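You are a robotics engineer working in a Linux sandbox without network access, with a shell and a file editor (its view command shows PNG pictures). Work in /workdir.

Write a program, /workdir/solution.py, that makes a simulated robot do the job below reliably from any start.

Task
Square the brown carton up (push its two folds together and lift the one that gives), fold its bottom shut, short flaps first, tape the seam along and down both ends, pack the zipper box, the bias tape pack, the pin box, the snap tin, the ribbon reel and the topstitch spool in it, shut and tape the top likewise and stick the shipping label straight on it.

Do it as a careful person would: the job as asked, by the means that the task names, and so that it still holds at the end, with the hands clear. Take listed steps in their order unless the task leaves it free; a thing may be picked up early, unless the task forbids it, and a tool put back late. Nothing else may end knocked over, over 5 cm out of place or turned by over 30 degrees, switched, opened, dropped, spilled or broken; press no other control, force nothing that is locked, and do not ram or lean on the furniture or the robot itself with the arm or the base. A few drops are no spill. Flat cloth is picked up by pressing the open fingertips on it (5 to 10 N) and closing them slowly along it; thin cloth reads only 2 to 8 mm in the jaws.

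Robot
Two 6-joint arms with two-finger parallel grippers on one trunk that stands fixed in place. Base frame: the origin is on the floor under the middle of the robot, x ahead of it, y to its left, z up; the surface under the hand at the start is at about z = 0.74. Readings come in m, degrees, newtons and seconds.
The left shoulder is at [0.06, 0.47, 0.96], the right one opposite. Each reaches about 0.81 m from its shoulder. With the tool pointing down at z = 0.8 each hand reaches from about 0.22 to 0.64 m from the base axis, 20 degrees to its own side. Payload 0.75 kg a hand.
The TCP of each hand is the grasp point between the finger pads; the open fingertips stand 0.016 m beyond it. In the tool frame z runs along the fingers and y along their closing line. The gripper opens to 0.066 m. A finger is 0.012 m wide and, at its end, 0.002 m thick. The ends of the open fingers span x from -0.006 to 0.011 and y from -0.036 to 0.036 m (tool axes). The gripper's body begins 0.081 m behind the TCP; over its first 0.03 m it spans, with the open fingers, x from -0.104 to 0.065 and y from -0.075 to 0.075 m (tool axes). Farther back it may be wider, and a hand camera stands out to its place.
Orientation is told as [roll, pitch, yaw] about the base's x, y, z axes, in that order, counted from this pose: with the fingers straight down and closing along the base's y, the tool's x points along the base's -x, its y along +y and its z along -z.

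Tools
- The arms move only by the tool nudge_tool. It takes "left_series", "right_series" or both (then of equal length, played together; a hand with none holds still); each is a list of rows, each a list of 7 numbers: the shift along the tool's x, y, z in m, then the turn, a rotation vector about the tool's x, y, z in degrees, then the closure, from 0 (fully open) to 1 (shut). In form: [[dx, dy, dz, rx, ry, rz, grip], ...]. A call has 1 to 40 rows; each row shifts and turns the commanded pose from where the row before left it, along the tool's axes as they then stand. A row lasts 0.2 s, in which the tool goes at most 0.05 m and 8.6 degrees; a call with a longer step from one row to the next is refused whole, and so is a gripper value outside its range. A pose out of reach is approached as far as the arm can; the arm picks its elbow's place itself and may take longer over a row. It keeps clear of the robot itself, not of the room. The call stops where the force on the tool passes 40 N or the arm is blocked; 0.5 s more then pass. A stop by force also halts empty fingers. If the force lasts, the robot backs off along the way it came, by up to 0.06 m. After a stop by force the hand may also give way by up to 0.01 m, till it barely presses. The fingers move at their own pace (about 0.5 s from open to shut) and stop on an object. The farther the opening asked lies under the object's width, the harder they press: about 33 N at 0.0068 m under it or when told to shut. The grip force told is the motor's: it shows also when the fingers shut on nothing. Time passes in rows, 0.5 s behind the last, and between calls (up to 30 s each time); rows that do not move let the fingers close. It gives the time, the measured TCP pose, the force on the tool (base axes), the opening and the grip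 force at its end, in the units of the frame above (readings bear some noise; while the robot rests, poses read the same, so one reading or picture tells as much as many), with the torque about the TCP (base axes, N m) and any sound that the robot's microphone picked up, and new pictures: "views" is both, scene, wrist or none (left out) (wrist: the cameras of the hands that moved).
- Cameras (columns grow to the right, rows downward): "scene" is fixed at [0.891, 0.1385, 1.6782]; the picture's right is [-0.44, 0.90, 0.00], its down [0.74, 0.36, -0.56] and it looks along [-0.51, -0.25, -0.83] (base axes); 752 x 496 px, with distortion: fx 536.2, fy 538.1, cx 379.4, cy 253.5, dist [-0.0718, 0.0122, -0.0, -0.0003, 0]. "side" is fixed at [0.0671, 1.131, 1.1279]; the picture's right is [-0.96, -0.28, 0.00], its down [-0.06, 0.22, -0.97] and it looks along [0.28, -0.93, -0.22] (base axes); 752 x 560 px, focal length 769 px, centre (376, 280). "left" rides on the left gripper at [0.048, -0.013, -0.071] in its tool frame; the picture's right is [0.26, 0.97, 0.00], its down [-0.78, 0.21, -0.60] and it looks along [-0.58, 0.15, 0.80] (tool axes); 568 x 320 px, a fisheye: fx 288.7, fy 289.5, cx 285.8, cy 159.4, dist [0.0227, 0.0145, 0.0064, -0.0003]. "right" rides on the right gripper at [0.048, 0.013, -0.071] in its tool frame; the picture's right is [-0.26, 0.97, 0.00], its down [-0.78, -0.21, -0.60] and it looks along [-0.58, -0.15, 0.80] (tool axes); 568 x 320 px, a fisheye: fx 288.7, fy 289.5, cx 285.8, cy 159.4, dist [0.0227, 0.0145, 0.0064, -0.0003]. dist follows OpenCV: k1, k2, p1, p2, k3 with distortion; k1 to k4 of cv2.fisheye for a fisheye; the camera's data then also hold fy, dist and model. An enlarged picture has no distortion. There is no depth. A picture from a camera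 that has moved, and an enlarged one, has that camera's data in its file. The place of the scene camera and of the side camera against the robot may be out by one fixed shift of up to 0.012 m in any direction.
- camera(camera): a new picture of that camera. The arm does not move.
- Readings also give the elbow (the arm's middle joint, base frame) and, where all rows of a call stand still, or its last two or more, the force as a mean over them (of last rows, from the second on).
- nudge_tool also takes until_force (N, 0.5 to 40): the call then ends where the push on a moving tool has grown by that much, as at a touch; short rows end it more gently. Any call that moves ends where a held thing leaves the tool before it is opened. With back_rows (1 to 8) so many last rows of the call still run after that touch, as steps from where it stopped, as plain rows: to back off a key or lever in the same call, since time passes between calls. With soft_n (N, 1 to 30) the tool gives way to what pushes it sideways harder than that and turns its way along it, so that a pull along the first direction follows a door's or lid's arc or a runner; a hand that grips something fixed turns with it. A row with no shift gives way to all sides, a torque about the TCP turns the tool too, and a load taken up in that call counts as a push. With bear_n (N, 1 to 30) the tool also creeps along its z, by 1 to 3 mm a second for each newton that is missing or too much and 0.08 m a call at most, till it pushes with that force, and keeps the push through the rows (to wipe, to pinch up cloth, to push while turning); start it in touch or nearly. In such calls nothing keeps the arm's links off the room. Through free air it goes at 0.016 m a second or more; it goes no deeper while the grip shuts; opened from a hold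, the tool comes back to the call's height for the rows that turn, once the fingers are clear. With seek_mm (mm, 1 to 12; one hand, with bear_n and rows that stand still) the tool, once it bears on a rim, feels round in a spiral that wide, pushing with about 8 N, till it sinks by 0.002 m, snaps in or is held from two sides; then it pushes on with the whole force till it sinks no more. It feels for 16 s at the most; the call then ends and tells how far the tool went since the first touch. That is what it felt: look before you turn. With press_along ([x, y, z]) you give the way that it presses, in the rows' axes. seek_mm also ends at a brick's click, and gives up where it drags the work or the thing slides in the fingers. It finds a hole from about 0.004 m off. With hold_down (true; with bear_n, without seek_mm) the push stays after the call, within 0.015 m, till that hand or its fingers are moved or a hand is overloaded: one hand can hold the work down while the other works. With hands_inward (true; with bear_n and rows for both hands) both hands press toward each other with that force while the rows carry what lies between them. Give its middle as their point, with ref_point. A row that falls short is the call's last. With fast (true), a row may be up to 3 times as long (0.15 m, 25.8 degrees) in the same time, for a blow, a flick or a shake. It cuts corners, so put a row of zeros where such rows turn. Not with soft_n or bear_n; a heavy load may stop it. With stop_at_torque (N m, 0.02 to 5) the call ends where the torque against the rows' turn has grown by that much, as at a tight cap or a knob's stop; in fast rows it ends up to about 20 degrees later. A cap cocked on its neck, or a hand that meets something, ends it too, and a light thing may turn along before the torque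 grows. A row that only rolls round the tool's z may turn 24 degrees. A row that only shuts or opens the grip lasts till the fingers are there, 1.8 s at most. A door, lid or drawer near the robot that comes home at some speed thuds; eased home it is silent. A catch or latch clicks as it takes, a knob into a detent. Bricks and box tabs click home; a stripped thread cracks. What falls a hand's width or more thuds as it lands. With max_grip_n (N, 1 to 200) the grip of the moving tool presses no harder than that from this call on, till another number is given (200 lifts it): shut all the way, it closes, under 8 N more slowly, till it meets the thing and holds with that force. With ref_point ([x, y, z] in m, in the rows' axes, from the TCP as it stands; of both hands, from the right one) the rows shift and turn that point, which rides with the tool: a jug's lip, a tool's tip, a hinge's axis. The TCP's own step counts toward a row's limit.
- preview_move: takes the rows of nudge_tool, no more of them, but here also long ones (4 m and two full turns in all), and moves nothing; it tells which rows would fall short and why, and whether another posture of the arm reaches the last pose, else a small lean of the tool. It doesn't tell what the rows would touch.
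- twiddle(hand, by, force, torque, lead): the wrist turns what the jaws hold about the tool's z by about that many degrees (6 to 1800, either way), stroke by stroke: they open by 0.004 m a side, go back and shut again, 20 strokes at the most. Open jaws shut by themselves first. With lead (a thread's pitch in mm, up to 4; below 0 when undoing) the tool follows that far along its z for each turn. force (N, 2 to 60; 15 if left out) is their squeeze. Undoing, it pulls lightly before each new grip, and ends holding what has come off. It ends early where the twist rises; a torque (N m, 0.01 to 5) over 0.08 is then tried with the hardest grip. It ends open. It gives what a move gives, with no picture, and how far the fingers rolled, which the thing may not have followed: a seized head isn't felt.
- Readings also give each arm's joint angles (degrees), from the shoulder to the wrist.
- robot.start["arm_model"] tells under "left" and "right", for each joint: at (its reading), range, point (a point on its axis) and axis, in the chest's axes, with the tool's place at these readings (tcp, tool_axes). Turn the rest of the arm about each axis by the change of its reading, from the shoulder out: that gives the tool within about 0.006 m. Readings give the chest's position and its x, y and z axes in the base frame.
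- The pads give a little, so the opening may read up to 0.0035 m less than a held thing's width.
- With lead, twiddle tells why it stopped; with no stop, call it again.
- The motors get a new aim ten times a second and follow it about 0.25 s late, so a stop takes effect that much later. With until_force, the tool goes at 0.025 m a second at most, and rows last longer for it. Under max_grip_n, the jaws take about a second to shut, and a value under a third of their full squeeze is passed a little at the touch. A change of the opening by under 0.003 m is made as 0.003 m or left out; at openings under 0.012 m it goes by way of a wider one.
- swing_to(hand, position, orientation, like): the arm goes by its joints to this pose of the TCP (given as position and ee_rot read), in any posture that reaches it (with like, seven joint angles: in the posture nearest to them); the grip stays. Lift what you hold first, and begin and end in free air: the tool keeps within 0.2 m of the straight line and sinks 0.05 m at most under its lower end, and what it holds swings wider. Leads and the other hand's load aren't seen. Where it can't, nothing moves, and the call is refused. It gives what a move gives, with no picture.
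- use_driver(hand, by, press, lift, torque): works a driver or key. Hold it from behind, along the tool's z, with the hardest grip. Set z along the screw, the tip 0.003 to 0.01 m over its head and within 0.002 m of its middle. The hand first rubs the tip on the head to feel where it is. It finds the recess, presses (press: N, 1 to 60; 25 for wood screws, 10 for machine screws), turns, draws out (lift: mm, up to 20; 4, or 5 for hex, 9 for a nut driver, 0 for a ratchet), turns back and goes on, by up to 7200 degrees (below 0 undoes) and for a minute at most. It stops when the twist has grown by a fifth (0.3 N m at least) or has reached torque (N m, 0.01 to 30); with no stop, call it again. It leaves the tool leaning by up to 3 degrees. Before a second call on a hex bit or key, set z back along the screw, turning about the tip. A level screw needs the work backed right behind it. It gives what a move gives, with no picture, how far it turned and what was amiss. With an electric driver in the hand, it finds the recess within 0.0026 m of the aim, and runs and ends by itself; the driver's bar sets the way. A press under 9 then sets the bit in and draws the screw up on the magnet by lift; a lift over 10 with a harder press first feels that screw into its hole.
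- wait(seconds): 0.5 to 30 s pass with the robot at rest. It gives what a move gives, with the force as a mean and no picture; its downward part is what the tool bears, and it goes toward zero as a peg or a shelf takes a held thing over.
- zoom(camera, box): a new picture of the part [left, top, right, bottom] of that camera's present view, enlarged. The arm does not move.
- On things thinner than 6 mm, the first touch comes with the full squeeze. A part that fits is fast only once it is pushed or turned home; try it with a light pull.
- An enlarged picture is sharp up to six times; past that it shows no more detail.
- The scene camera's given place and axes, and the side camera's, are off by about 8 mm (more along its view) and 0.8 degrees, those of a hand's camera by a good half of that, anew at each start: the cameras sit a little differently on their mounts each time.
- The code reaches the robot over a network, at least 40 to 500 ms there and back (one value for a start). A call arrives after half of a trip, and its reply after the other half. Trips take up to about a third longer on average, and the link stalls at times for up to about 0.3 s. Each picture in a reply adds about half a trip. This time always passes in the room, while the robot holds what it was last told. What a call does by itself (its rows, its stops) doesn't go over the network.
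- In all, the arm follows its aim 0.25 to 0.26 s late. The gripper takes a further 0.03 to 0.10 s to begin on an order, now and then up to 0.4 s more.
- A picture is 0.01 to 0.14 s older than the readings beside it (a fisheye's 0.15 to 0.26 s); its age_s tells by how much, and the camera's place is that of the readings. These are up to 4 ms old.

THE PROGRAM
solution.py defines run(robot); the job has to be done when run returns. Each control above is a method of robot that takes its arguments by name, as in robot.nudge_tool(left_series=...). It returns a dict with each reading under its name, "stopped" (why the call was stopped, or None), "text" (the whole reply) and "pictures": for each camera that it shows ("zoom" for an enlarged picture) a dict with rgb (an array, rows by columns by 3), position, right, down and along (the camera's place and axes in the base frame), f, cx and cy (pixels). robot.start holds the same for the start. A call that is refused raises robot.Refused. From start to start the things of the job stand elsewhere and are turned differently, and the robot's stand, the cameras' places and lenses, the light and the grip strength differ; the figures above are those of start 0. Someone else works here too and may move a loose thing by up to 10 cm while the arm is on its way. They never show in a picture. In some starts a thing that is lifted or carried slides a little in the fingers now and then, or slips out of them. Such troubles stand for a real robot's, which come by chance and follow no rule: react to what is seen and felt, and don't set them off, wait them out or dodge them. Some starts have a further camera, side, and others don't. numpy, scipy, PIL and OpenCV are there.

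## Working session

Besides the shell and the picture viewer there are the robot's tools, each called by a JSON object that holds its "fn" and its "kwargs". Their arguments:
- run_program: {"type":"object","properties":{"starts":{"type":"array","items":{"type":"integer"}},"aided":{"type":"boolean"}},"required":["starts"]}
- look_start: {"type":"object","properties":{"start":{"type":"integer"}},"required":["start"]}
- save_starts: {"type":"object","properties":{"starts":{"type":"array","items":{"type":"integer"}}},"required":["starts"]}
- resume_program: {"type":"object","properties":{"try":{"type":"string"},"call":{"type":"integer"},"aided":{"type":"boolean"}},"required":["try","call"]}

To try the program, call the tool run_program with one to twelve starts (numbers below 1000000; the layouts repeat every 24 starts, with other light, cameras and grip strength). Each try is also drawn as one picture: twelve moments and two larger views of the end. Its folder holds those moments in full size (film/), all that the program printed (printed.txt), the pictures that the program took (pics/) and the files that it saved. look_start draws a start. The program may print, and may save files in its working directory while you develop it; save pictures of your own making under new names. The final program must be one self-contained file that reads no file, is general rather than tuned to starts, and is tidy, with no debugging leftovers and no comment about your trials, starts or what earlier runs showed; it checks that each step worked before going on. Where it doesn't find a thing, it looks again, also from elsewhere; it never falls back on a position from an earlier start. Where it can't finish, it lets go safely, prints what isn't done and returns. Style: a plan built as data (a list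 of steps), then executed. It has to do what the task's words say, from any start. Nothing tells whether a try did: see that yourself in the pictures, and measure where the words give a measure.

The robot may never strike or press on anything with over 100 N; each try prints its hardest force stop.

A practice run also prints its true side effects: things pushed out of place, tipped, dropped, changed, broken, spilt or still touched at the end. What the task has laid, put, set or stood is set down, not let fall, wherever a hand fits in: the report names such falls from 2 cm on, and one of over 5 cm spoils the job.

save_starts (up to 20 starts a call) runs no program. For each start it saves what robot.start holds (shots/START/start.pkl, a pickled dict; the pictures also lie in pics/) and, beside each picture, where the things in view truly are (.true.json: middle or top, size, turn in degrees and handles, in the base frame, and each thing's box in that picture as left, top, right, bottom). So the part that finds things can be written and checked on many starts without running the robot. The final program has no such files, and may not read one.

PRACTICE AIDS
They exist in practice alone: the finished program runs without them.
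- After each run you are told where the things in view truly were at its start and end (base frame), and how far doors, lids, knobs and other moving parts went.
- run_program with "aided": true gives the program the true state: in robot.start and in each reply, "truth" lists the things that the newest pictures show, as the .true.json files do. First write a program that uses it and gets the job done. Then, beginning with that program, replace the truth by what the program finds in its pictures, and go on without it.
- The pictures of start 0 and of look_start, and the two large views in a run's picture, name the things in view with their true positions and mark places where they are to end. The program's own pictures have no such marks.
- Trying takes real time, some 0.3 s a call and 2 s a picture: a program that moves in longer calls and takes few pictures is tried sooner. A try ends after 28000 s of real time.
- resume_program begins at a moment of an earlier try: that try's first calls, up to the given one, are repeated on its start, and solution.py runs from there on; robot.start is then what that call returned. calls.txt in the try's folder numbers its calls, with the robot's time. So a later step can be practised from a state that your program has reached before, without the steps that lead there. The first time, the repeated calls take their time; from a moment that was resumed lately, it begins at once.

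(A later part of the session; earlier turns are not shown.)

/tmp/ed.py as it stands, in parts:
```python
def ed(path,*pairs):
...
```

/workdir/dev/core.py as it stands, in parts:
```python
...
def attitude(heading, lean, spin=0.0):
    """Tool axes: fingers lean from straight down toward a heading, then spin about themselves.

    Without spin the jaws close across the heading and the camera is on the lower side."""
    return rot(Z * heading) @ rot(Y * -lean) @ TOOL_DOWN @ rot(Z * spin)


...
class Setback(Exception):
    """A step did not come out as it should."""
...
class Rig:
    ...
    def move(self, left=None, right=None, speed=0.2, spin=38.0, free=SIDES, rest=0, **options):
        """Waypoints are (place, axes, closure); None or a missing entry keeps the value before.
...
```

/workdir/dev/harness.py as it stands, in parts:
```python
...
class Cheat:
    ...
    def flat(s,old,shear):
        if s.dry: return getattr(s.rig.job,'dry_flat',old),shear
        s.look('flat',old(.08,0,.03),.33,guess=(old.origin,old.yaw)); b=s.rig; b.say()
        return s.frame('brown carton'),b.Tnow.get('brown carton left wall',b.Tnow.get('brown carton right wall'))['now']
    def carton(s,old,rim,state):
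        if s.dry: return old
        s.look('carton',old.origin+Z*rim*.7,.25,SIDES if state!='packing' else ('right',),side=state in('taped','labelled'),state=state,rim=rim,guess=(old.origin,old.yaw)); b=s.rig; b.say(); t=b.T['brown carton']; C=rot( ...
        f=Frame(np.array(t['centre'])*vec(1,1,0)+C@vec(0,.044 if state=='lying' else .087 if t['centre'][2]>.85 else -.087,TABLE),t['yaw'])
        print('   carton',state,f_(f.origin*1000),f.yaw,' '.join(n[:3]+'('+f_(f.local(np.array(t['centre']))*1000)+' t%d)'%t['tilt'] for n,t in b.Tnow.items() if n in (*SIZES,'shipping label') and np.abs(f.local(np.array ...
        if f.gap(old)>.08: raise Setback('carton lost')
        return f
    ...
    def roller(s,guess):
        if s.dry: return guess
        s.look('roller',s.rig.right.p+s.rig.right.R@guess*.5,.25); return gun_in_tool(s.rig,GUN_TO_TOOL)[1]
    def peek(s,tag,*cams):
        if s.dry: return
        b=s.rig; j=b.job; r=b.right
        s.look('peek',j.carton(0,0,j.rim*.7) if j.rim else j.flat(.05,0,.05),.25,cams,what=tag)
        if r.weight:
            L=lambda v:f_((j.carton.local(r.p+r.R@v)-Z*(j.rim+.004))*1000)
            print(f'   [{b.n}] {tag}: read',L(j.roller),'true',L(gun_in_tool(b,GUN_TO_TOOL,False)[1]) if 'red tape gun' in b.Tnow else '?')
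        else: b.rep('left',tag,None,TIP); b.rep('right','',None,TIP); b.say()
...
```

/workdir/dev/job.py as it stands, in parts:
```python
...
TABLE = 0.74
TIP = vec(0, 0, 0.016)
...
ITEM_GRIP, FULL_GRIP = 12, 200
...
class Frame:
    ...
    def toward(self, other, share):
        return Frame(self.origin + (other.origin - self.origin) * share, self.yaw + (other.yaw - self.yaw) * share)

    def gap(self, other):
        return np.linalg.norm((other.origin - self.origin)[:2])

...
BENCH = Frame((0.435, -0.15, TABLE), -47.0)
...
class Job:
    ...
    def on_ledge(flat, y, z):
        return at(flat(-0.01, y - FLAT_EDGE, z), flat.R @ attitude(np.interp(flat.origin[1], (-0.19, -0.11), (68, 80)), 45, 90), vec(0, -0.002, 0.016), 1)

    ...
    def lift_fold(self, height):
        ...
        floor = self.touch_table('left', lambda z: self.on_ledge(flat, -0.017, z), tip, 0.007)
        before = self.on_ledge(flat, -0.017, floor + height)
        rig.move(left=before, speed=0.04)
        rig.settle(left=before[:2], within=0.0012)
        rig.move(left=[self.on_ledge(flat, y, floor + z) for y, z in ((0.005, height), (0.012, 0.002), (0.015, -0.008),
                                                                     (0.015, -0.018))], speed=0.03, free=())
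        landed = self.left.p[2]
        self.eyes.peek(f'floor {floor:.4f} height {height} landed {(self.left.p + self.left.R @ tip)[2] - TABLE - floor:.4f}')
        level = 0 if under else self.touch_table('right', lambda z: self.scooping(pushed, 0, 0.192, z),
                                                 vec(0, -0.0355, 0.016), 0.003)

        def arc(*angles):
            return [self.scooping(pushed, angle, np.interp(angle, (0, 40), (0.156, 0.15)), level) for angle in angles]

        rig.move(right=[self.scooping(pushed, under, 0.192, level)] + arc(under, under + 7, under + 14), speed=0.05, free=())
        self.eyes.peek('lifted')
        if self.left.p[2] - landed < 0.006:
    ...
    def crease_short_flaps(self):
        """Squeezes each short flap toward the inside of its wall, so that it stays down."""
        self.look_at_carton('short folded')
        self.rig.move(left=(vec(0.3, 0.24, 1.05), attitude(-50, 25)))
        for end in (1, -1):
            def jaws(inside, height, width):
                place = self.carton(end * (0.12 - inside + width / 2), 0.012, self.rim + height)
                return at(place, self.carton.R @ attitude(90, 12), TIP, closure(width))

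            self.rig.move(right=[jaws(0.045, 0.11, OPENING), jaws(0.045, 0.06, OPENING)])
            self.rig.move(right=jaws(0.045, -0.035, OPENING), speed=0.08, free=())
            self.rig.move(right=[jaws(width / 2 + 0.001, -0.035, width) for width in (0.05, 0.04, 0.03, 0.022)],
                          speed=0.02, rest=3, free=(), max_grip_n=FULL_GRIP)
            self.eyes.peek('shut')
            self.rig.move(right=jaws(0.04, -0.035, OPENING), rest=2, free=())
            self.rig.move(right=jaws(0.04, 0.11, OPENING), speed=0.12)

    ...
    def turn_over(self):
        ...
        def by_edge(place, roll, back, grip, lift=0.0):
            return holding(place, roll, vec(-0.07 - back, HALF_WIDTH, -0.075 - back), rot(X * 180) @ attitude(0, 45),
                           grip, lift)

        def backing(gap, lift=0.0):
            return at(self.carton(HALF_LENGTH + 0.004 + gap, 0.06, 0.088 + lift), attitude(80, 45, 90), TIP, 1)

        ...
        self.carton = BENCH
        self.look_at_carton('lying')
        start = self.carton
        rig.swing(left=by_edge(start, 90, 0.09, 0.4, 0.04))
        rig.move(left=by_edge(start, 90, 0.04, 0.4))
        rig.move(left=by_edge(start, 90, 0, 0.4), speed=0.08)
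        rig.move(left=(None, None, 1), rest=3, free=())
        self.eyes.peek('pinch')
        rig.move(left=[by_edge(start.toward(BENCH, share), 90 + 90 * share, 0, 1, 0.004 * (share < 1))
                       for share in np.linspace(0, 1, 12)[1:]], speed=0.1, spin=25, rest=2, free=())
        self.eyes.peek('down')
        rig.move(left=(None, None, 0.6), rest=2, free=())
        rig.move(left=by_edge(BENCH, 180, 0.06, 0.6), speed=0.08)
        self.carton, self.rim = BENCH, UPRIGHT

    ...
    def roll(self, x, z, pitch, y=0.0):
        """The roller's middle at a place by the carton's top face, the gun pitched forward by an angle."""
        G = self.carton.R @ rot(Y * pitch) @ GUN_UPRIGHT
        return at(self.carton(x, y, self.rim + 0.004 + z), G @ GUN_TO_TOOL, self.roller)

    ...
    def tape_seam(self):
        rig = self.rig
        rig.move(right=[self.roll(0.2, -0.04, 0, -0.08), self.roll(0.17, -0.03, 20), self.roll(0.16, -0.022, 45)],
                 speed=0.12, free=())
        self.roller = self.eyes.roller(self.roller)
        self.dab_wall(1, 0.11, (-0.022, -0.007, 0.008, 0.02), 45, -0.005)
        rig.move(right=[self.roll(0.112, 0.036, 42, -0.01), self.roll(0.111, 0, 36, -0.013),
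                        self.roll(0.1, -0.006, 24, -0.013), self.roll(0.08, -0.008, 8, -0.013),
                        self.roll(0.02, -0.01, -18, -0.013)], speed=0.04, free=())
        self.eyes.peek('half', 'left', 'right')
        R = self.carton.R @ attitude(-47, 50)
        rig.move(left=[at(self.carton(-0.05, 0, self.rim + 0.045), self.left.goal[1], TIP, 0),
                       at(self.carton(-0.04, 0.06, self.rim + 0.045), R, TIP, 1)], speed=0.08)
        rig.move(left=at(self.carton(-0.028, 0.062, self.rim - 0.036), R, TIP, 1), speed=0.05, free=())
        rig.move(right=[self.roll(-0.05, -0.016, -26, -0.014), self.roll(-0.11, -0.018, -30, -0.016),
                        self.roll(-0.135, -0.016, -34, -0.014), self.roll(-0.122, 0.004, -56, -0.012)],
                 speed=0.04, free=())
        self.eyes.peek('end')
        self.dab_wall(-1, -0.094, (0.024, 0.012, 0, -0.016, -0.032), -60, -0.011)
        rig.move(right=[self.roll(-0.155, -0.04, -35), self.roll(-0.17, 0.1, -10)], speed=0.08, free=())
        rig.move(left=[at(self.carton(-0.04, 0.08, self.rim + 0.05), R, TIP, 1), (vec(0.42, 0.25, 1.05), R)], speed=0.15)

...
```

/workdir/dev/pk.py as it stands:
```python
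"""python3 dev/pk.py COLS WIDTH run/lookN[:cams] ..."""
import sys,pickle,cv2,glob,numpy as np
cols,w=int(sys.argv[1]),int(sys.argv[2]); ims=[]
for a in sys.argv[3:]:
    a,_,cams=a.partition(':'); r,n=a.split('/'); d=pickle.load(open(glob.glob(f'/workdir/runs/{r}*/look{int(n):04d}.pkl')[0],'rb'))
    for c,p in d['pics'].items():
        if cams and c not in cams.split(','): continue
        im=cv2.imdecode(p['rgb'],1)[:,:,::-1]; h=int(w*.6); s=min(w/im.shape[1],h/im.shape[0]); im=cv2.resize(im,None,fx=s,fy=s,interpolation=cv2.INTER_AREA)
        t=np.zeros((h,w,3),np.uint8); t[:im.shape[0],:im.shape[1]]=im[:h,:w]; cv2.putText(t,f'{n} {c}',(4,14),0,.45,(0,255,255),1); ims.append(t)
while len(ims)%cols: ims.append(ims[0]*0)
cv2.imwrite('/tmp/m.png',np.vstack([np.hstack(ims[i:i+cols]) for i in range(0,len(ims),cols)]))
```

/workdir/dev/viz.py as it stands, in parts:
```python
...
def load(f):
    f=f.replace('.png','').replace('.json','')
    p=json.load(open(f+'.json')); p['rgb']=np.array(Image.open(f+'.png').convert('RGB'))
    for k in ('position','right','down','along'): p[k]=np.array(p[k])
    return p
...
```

View /tmp/m.png

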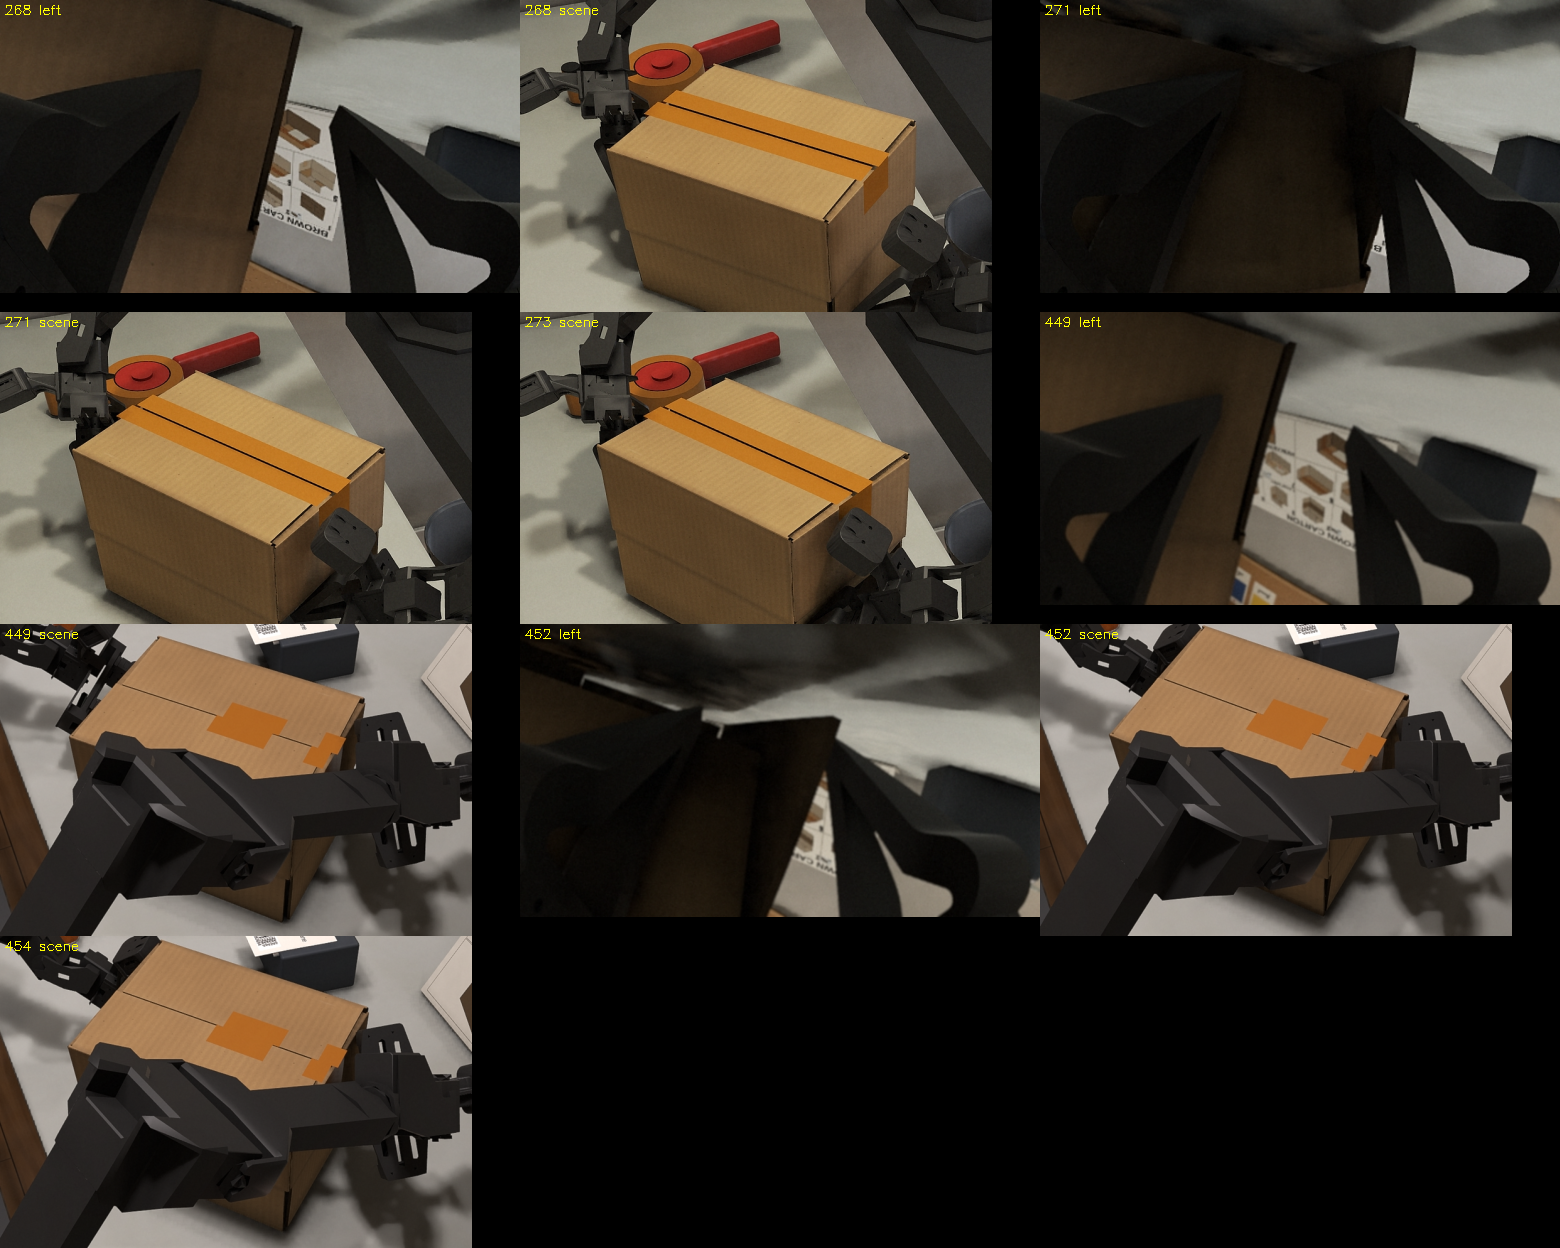

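```bash
cd /workdir; W=170 dev/L 072_start10 fold_long turn_over | head -50; echo;  W=170 dev/L 072_start16 fold_long turn_over | head -50
```

```text
== fold_long_flaps [0] call 324 t=571
   [328] T carton(360,-175,876 yaw -52.0 tilt 90)  bb=0 fb=-1 lb=84 lw=87 rb=87 rw=87
   carton creased 429,-121,740 -52.0 
[334]pinched l p=484,-63,986 e=-2,-1,-2 r=0,0,0 F=-7,6,-3 w=0
[334] r p=385,-224,970 e=0,0,3 r=0,-1,0 F=3,5,4 w=2
   [334] T carton(372,-208,876 yaw -47.0 tilt 90)  bb=0 fb=0 lb=84 lw=87 rb=87 rw=87
   [343] T carton(367,-214,876 yaw -47.0 tilt 90)  bb=90 fb=90 lb=90 lw=88 rb=90 rw=88
   carton both held 431,-155,740 -47.0 
   [350] T carton(362,-219,876 yaw -47.0 tilt 90)  bb=90 fb=86 lb=90 lt=0 lw=88 rb=90
   carton held 426,-160,740 -47.0 
== take_gun [] call 350 t=612
   gun [0.456, -0.546, 0.769] 10.0 0
[358]over gun l p=403,-131,935 e=0,-5,30 r=-3,-3,-1 F=0,2,17 w=66
[358] r p=411,-572,809 e=0,0,0 r=0,0,0 F=0,0,3 w=66
   [358] T carton(362,-219,876 yaw -47.0 tilt 90)   bb=90 fb=86 lb=90 lw=88 rb=90
== tape_seam [] call 364 t=647
      gun: roller 531,-273,897 in tool 199,36,-6 turn -1,2,0 w -71,-71,2 phi 45
   NOTE 370 heard: rip
   [372] dab 0.000 -0.022 lag 0.019: read 129,-6,-35 true 139,-7,-48
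   NOTE 376 heard: rip
   [377] dab -0.006 -0.007 lag 0.012: read 129,-6,-19 true 139,-5,-34
   NOTE 381 heard: rip
   [382] dab -0.006 0.008 lag 0.012: read 128,-6,-3 true 139,-5,-19
   [387] dab -0.005 0.020 lag 0.013: read 128,-6,7 true 140,-6,-9
   NOTE 389 heard: rip, snap, rip
   NOTE 390 heard: rip
   [393] half: read 27,-8,3 true 16,-11,12
   NOTE 396 heard: snap
   [397] end: read -123,-12,-2 true -145,-13,9
   [401] dab 0.000 0.024 lag -0.001: read -93,-10,15 true -115,-11,25
   [403] dab 0.012 0.024 lag -0.001: read -81,-11,16 true -103,-11,25
   [408] dab 0.012 0.012 lag -0.001: read -81,-11,5 true -104,-12,13
   [410] dab 0.012 0.012 lag -0.001: read -81,-11,4 true -104,-12,13
   [415] dab 0.012 0.000 lag 0.012: read -94,-11,-10 true -123,-16,-8
   [420] dab 0.012 -0.016 lag 0.011: read -93,-11,-25 true -122,-14,-24
   [425] dab 0.012 -0.032 lag 0.011: read -93,-11,-40 true -123,-15,-40
   [427] dab 0.012 -0.032 lag 0.011: read -93,-11,-40 true -123,-15,-40
== return_gun [] call 430 t=740
   gun [0.456, -0.547, 0.769] 11.0 0
== turn_over [] call 439 t=772

== fold_long_flaps [0] call 146 t=252
   [150] T carton(366,-178,876 yaw -41.0 tilt 90)  bb=0 fb=-1 lb=91 lt=0 lw=87 rb=87
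   carton creased 423,-112,740 -41.0 
[156]pinched l p=483,-63,987 e=-2,-1,-1 r=0,0,0 F=-6,6,-2 w=0
[156] r p=386,-226,970 e=1,-2,3 r=0,-1,1 F=3,4,3 w=2
   [156] T carton(375,-206,876 yaw -43.0 tilt 88)  bb=0 fb=0 lb=90 lw=87 rb=87 rw=87
   [165] T carton(375,-212,876 yaw -42.0 tilt 90)  bb=90 fb=90 lb=90 lw=88 rb=90 rw=88
   carton both held 433,-147,740 -42.0 
   [172] T carton(375,-216,876 yaw -42.0 tilt 90)  bb=90 fb=88 lb=90 lt=0 lw=87 rb=90
   carton held 433,-151,740 -42.0 
== take_gun [] call 172 t=289
   gun [0.456, -0.546, 0.769] 10.0 0
[180]over gun l p=406,-124,930 e=3,-4,25 r=-2,-2,-1 F=0,2,15 w=66
[180] r p=410,-571,809 e=0,0,0 r=0,0,0 F=0,0,2 w=66
   [180] T carton(375,-216,876 yaw -42.0 tilt 90)   bb=90 fb=88 lb=90 lw=87 rb=90
== tape_seam [] call 185 t=320
      gun: roller 542,-259,888 in tool 203,34,-13 turn -4,0,-3 w -63,-78,-2 phi 42
   NOTE 191 heard: rip
   [193] dab 0.000 -0.022 lag 0.015: read 125,-6,-35 true 140,-4,-52
   NOTE 197 heard: rip
   [198] dab -0.002 -0.007 lag 0.013: read 125,-6,-21 true 141,-5,-39
   [203] dab -0.002 0.008 lag 0.013: read 125,-6,-6 true 140,-5,-24
   NOTE 207 heard: rip
   [208] dab -0.002 0.020 lag 0.013: read 126,-7,6 true 140,-4,-12
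   NOTE 210 heard: rip
   NOTE 211 heard: rip
   [214] half: read 21,-10,-7 true 41,0,15
   NOTE 215 heard: rip
   NOTE 217 heard: rip, rip, rip
   [218] end: read -126,-11,-2 true -124,-7,20
   [222] dab 0.000 0.024 lag 0.001: read -95,-10,17 true -95,-7,38
   [224] dab 0.012 0.024 lag 0.001: read -83,-9,16 true -85,-5,36
   [229] dab 0.012 0.012 lag -0.000: read -82,-11,6 true -83,-8,27
   [231] dab 0.012 0.012 lag -0.001: read -81,-11,6 true -83,-7,27
   NOTE 233 heard: rip
   [236] dab 0.012 0.000 lag 0.016: read -98,-8,-3 true -116,-10,4
   NOTE 240 heard: rip
   [241] dab 0.009 -0.016 lag 0.017: read -102,-9,-23 true -121,-13,-17
   NOTE 245 heard: rip
   [246] dab 0.005 -0.032 lag 0.012: read -101,-11,-39 true -122,-12,-35
   NOTE 248 heard: snap
== return_gun [] call 249 t=407
   gun [0.457, -0.543, 0.769] 15.0 0
== turn_over [] call 258 t=438
```

```bash
cd /workdir; ls runs/072_start10/look*.pkl | tr '\n' ' ' | sed 's/runs.072_start10.look//g'; python3 dev/pk.py 3 520 072_start16/190 072_start16/214 072_start10/369 072_start10/393  2>&1 | tail -1;  ls runs/072_start16/look01[89]*
```

```text
0003.pkl 0006.pkl 0009.pkl 0016.pkl 0030.pkl 0044.pkl 0058.pkl 0066.pkl 0074.pkl 0082.pkl 0090.pkl 0098.pkl 0107.pkl 0115.pkl 0123.pkl 0131.pkl 0139.pkl 0147.pkl 0156.pkl 0160.pkl 0174.pkl 0188.pkl 0201.pkl 0208.pkl 0215.pkl 0222.pkl 0229.pkl 0236.pkl 0243.pkl 0250.pkl 0257.pkl 0268.pkl 0275.pkl 0278.pkl 0286.pkl 0291.pkl 0294.pkl 0303.pkl 0311.pkl 0316.pkl 0322.pkl 0328.pkl 0334.pkl 0343.pkl 0350.pkl 0353.pkl 0358.pkl 0368.pkl 0372.pkl 0377.pkl 0382.pkl 0387.pkl 0393.pkl 0397.pkl 0401.pkl 0403.pkl 0408.pkl 0410.pkl 0415.pkl 0420.pkl 0425.pkl 0427.pkl 0439.pkl 0444.pkl 0449.pkl 0452.pkl 0454.pkl 0463.pkl 0468.pkl IndexError: list index out of range
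runs/072_start16/look0180.pkl
runs/072_start16/look0189.pkl
runs/072_start16/look0193.pkl
runs/072_start16/look0198.pkl
```

```bash
cd /workdir; python3 dev/pk.py 3 520 072_start16/189 072_start16/214 072_start10/368 072_start10/393
```

```text
(no output)
```

View /tmp/m.png

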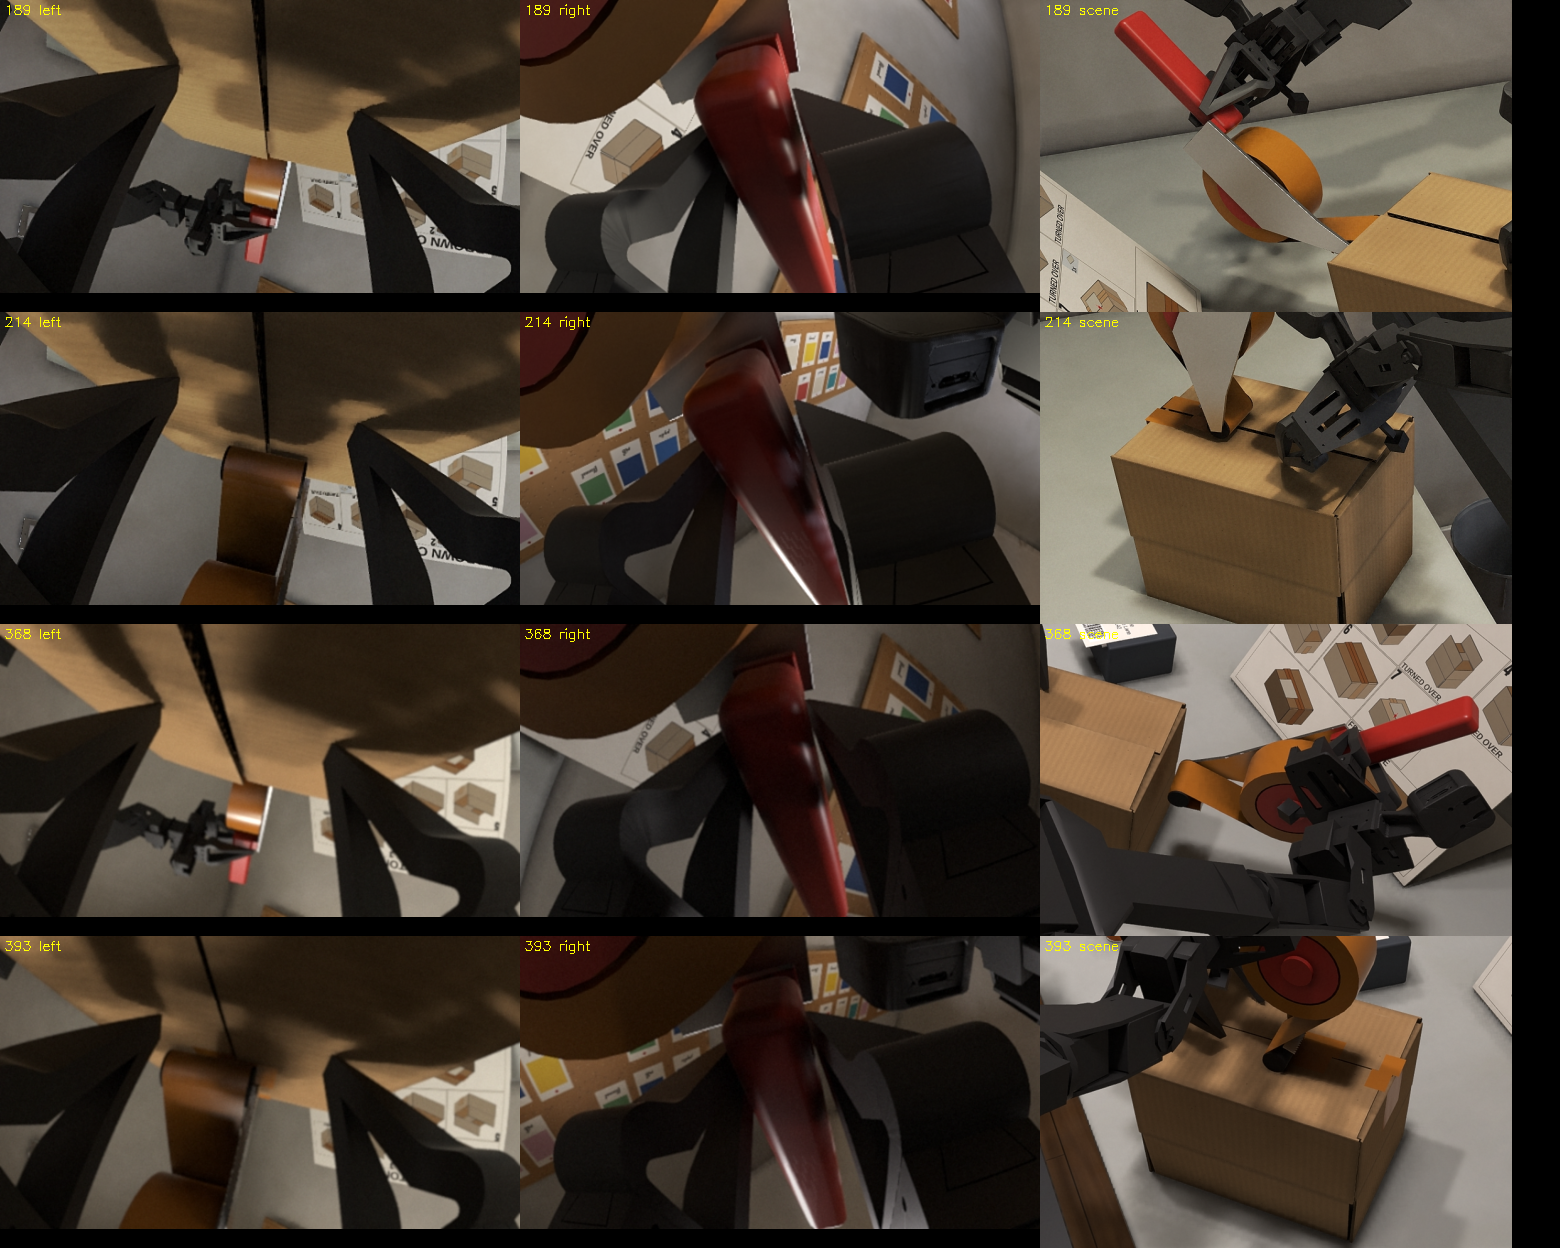

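```bash
cd /workdir; W=130 dev/L 072_start10 clear_table line_up | head -40; python3 dev/pk.py 4 400 072_start10/58 072_start10/66 072_start10/74 072_start10/82 072_start10/90 072_start10/139
```

```text
== clear_table [] call 11 t=10
   item snap tin 315,65,755 off 0,0,0 yaw -151.0 tilt 0
      shut 0.0527
   item bias tape pack 415,60,751 off 0,0,0 yaw 154.0 tilt 0
      shut 0.0494
   item zipper box 376,212,754 off 0,0,0 yaw 72.0 tilt 0
      shut 0.0437
   item pin box 529,152,752 off 0,0,0 yaw 110.0 tilt 0
      shut 0.0007
      missed 0.0007
   item pin box 529,152,752 off 0,0,0 yaw 110.0 tilt 0
      shut 0.0000
      missed 0.0000
   item pin box 529,152,752 off 0,0,0 yaw 110.0 tilt 0
      shut 0.0000
      missed 0.0000
   item pin box 529,151,752 off 0,-1,0 yaw 110.0 tilt 0
      shut 0.0000
      missed 0.0000
   item pin box 529,151,752 off 0,0,0 yaw 110.0 tilt 0
      shut 0.0000
      missed 0.0000
   item pin box 529,150,752 off 0,-1,0 yaw 110.0 tilt 0
      shut 0.0000
      missed 0.0000
   SETBACK the pin box could not be picked up
   item pin box 529,150,752 off 0,0,0 yaw 110.0 tilt 0
      shut 0.0000
      missed 0.0000
   item pin box 529,150,752 off 0,0,0 yaw 110.0 tilt 0
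      shut 0.0000
      missed 0.0000
   item pin box 529,150,752 off 0,0,0 yaw 110.0 tilt 0
      shut 0.0000
      missed 0.0000
   item pin box 529,150,752 off 0,0,0 yaw 110.0 tilt 0
      shut 0.0008
      missed 0.0008
   item pin box 528,150,752 off -1,0,0 yaw 110.0 tilt 0
      shut 0.0000
```

View /tmp/m.png

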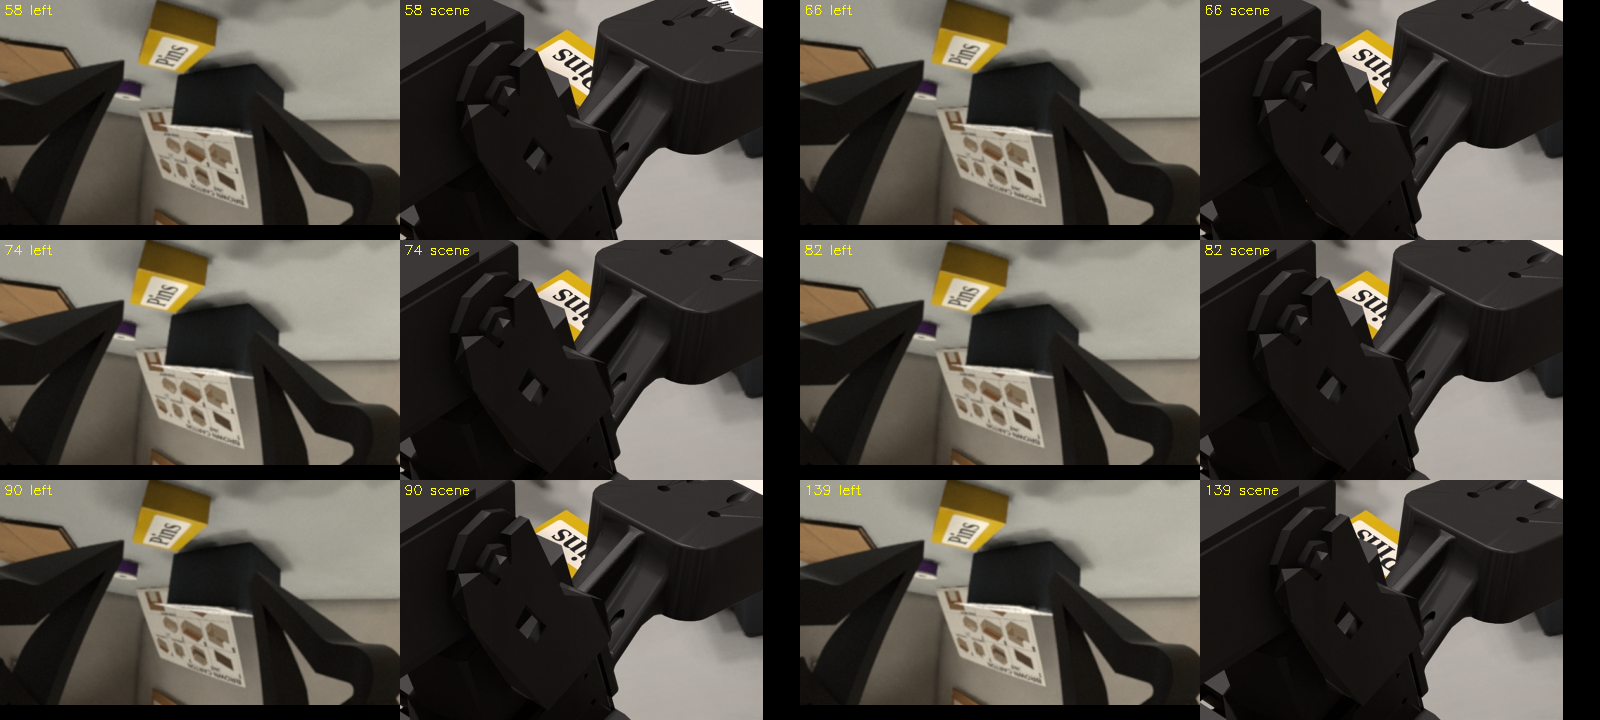

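```bash
cd /workdir; cat dev/ed.py
cd dev; python3 - <<'E'
from ed import ed
ed('job.py',
"""            self.rig.move(right=[jaws(width / 2 + 0.001, -0.035, width) for width in (0.05, 0.04, 0.03, 0.022)],
                          speed=0.02, rest=3, free=(), max_grip_n=FULL_GRIP)
""","""            closing = [jaws(width / 2 + 0.001, -0.035, width) for width in (0.05, 0.04, 0.03, 0.022)]
            for first in range(4):
                if not self.rig.move(right=closing[first:], speed=0.02, rest=3, free=(), max_grip_n=FULL_GRIP):
                    break
""",
"attitude(80, 45, 90), TIP, 1)","self.carton.R @ attitude(152, 45, 90), TIP, 1)",
"""        rig.move(left=[by_edge(start.toward(BENCH, share), 90 + 90 * share, 0, 1, 0.004 * (share < 1))
""","""        rig.move(left=[by_edge(start.toward(BENCH, min(1, 3 * share)), 90 + 90 * share ** 1.5, 0, 1, 0.004 * (share < 1))
""",
"""        level = 0 if under else""","""        if (self.left.p + self.left.R @ tip)[2] - TABLE - floor > 0.0065:
            rig.move(left=[self.on_ledge(flat, 0.012, floor + 0.02), self.on_ledge(flat, -0.04, 0.16)], speed=0.1)
            return
        level = 0 if under else""",
"""self.roll(0.112, 0.036, 42, -0.01), self.roll(0.111, 0, 36, -0.013),
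                        self.roll(0.1, -0.006, 24, -0.013), self.roll(0.08, -0.008, 8, -0.013),
                        self.roll(0.02, -0.01, -18, -0.013)]""","""self.roll(0.112, 0.036, 42, -0.004), self.roll(0.111, 0, 36, -0.007),
                        self.roll(0.1, -0.006, 24, -0.007), self.roll(0.08, -0.008, 8, -0.007),
                        self.roll(0.02, -0.01, -18, -0.007)]""",
"""self.roll(-0.05, -0.016, -26, -0.014), self.roll(-0.11, -0.018, -30, -0.016),
                        self.roll(-0.135, -0.016, -34, -0.014), self.roll(-0.122, 0.004, -56, -0.012)]""",
"""self.roll(-0.05, -0.016, -26, -0.008), self.roll(-0.11, -0.018, -30, -0.009),
                        self.roll(-0.135, -0.016, -34, -0.007), self.roll(-0.122, 0.004, -56, -0.003)]""",
"-60, -0.011)","-60, -0.001)", "45, -0.005)","45, -0.001)",
"""        self.roller = self.eyes.roller(self.roller)
""","""        self.roller = self.eyes.roller(self.roller)
""",
"""        rig.move(right=[self.roll(0.2, -0.04, 0, -0.08), self.roll(0.17, -0.03, 20), self.roll(0.16, -0.022, 45)],
                 speed=0.12, free=())
""","""        rig.move(right=[self.roll(0.2, 0.03, 0, -0.08), self.roll(0.13, 0.035, 20), self.roll(0.11, 0.035, 40)],
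                 speed=0.12, free=())
        self.eyes.peek('hover', 'left')
        rig.move(right=[self.roll(0.155, 0.03, 40), self.roll(0.16, -0.022, 45)], speed=0.12, free=())
""")
ed('harness.py',"b.Tnow.get('brown carton left wall',b.Tnow.get('brown carton right wall'))['now']","next((b.Tnow[k]['now'] for k in('brown carton left wall','brown carton right wall') if k in b.Tnow),180-b.Tnow['brown carton back wall']['now'] if 'brown carton back wall' in b.Tnow else shear)",
"""        if f.gap(old)>.08""","""        if state=='lying' and t['tilt']>20: raise Setback('not lying')
        if f.gap(old)>.08""")
E
cd ..; python3 dev/dry.py 16 2>&1 | tail -30 | cut -c1-160; python3 - <<'E'
import pickle,glob
d=pickle.load(open('/workdir/runs/072_start16/look0263.pkl','rb'))
for k,v in d['Tall'].items(): print(k,{a:b for a,b in v.items() if a!='box'})
print({k:(v if k!='rgb' else 0) for k,v in d['pics']['left'].items()}); print({k:(v if k!='rgb' else 0) for k,v in d['pics']['scene'].items()})
E
```

```text
def ed(path,*pairs):
    s=open(path).read()
    for a,b in zip(pairs[::2],pairs[1::2]):
        if isinstance(a,tuple):
            i=s.index(a[0]); k=s.index(a[1],i); s=s[:i]+b+s[k:]
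        else:
            assert a in s,a
            s=s.replace(a,b)
    open(path,'w').write(s)
   near [4, 530] hands=16@0/3
   near [4, 537] l.cube/box=5@0/8
== take_gun [] call 119 t=265
== tape_seam [] call 128 t=295
   near [4, 702] hands=19@4/5
   near [4, 707] hands=12@3/11
== return_gun [] call 182 t=387
== turn_over [] call 189 t=417
   short (572,) right 10
== spread_long_flaps [] call 208 t=476
== pack ['ribbon reel'] call 215 t=500
== pack ['bias tape pack'] call 240 t=547
== pack ['pin box'] call 265 t=595
== pack ['zipper box'] call 290 t=645
== pack ['topstitch spool'] call 315 t=692
== pack ['snap tin'] call 340 t=740
== fold_short_flaps [] call 365 t=785
== crease_short_flaps [] call 370 t=800
== fold_long_flaps [49] call 382 t=829
   near [4, 529] hands=17@8/10 l.cube/box=-2@9/10
   near [4, 530] hands=17@0/3
   near [4, 537] l.cube/box=3@0/8
== take_gun [] call 398 t=868
== tape_seam [] call 407 t=897
   near [4, 702] hands=20@4/5
   near [4, 707] hands=12@2/10
== return_gun [] call 461 t=990
== stick_label [] call 468 t=1019
== end call 489
dry ok, t=1082
brown carton {'name': 'brown carton', 'centre': [0.391, -0.225, 0.876], 'size': [0.24, 0.101, 0.004], 'yaw': -39.0, 'tilt': 90, 'foot_top_z': [0.826, 0.927]}
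zipper box {'name': 'zipper box', 'centre': [0.305, 0.235, 0.754], 'size': [0.095, 0.044, 0.028], 'yaw': 124.0, 'tilt': 0, 'foot_top_z': [0.74, 0.768]}
brown carton inside {'name': 'brown carton inside', 'top': [0.446, -0.157, 0.921], 'size': [0.228, 0.158], 'yaw': -39.0}
bias tape pack {'name': 'bias tape pack', 'centre': [0.359, 0.531, 0.751], 'size': [0.08, 0.05, 0.022], 'yaw': 0.0, 'tilt': 0, 'foot_top_z': [0.74, 0.762]}
pin box {'name': 'pin box', 'centre': [0.49, 0.212, 0.752], 'size': [0.072, 0.046, 0.024], 'yaw': -66.0, 'tilt': 0, 'foot_top_z': [0.74, 0.764]}
snap tin {'name': 'snap tin', 'centre': [0.406, 0.286, 0.755], 'size': [0.054, 0.054, 0.03], 'yaw': 78.0, 'tilt': 0, 'foot_top_z': [0.74, 0.77]}
ribbon reel {'name': 'ribbon reel', 'centre': [0.361, 0.616, 0.754], 'size': [0.054, 0.051, 0.028], 'yaw': 70.0, 'tilt': 0, 'foot_top_z': [0.74, 0.768]}
topstitch spool {'name': 'topstitch spool', 'centre': [0.344, 0.69, 0.768], 'size': [0.04, 0.038, 0.056], 'yaw': -97.0, 'tilt': 0, 'foot_top_z': [0.74, 0.796]}
shipping label {'name': 'shipping label', 'centre': [0.622, 0.16, 0.815], 'size': [0.092, 0.114, 0.0], 'yaw': -90.0, 'tilt': 0, 'foot_top_z': [0.814, 0.816]}
brown carton left bottom flap {'name': 'brown carton left bottom flap', 'centre': [0.386, -0.111, 0.923], 'handles': [[0.43, -0.113, 0.923]], 'moves': 'turns', 'axis': [0.66, 0.75, 0.0], 'pivot': [0.353, -0.082, 0.923], 'now': 90.0, 'shut_open': [90.0, 0.0]}
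brown carton front bottom flap {'name': 'brown carton front bottom flap', 'centre': [0.418, -0.191, 0.928], 'handles': [[0.41, -0.139, 0.929]], 'moves': 'turns', 'axis': [-0.78, 0.63, 0.0], 'pivot': [0.391, -0.225, 0.927], 'now': 88.5, 'shut_open': [90.0, 0.0]}
brown carton left wall {'name': 'brown carton left wall', 'centre': [0.353, -0.082, 0.876], 'moves': 'turns', 'axis': [0.0, 0.0, 1.0], 'pivot': [0.411, -0.02, 0.876], 'now': 87.7, 'shut_open': [90.0, 0.0]}
brown carton back bottom flap {'name': 'brown carton back bottom flap', 'centre': [0.478, -0.127, 0.927], 'handles': [[0.487, -0.179, 0.927]], 'moves': 'turns', 'axis': [0.78, -0.63, 0.0], 'pivot': [0.505, -0.094, 0.927], 'now': 90.3, 'shut_open': [90.0, 0.0]}
brown carton back wall {'name': 'brown carton back wall', 'centre': [0.505, -0.094, 0.876], 'moves': 'turns', 'axis': [0.0, 0.0, 1.0], 'pivot': [0.597, -0.17, 0.876], 'now': 92.3, 'shut_open': [90.0, 0.0]}
brown carton left top flap {'name': 'brown carton left top flap', 'centre': [0.353, -0.082, 0.787], 'handles': [[0.353, -0.082, 0.752]], 'moves': 'turns', 'axis': [-0.66, -0.75, 0.0], 'pivot': [0.353, -0.082, 0.83], 'now': -0.0, 'shut_open': [90.0, 0.0]}
brown carton front top flap {'name': 'brown carton front top flap', 'centre': [0.392, -0.224, 0.783], 'handles': [[0.392, -0.223, 0.748]], 'moves': 'turns', 'axis': [0.78, -0.63, 0.0], 'pivot': [0.391, -0.225, 0.826], 'now': 1.3, 'shut_open': [90.0, 0.0]}
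brown carton back top flap {'name': 'brown carton back top flap', 'centre': [0.498, -0.077, 0.783], 'handles': [[0.497, -0.078, 0.748]], 'moves': 'turns', 'axis': [-0.7, 0.71, 0.0], 'pivot': [0.499, -0.076, 0.826], 'now': 1.9, 'shut_open': [90.0, 0.0]}
red tape gun {'name': 'red tape gun', 'centre': [0.457, -0.543, 0.769], 'size': [0.307, 0.125, 0.058], 'yaw': 15.0, 'tilt': 0, 'foot_top_z': [0.74, 0.798], 'handles': [[0.371, -0.583, 0.769]]}
brown carton right bottom flap {'name': 'brown carton right bottom flap', 'centre': [0.51, -0.207, 0.923], 'handles': [[0.466, -0.205, 0.923]], 'moves': 'turns', 'axis': [-0.66, -0.75, 0.0], 'pivot': [0.543, -0.236, 0.923], 'now': 90.0, 'shut_open': [90.0, 0.0]}
brown carton right wall {'name': 'brown carton right wall', 'centre': [0.543, -0.236, 0.876], 'moves': 'turns', 'axis': [0.0, 0.0, 1.0], 'pivot': [0.486, -0.299, 0.876], 'now': 87.7, 'shut_open': [90.0, 0.0]}
label feeder {'name': 'label feeder', 'centre': [0.648, 0.16, 0.777], 'size': [0.12, 0.118, 0.075], 'yaw': -90.0, 'tilt': 0, 'foot_top_z': [0.74, 0.815]}
teal t-shirt {'name': 'teal t-shirt', 'centre': [0.647, 0.629, 0.768], 'corners': [[0.556, 0.707, 0.753], [0.631, 0.518, 0.751], [0.764, 0.581, 0.747], [0.652, 0.729, 0.778]], 'top_z': 0.813, 'own_corners': [[0.584, 0.647, 0.742], [0.613, 0.56, 0.742], [0.643, 0.533, 0.741], [0.603, 0.711, 0.741]], 'lies_open': 0.2, 'neck': [0.747, 0.608, 0.742]}
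brown carton right top flap {'name': 'brown carton right top flap', 'centre': [0.543, -0.236, 0.787], 'handles': [[0.543, -0.236, 0.752]], 'moves': 'turns', 'axis': [0.66, 0.75, 0.0], 'pivot': [0.543, -0.236, 0.83], 'now': 0.0, 'shut_open': [90.0, 0.0]}
{'position': array([0.2814, 0.1112, 1.1364]), 'right': array([ 0.7468,  0.656 , -0.1088]), 'down': array([ 0.3823, -0.2897,  0.8774]), 'along': array([ 0.5442, -0.697 , -0.4671]), 'f': 288.7, 'cx': 285.8, 'cy': 159.4, 'fy': 289.5, 'dist': array([ 0.0227,  0.0145,  0.0064, -0.0003]), 'model': 'fisheye', 'age_s': 0.188, 'rgb': 0}
{'position': array([0.5826, 0.6599, 1.4989]), 'right': array([-0.9419,  0.3359,  0.    ]), 'down': array([ 0.2335,  0.6548, -0.7189]), 'along': array([-0.2415, -0.6771, -0.6951]), 'f': 1540.9, 'cx': 577.7, 'cy': 421.9, 'age_s': 0.094, 'rgb': 0}
```

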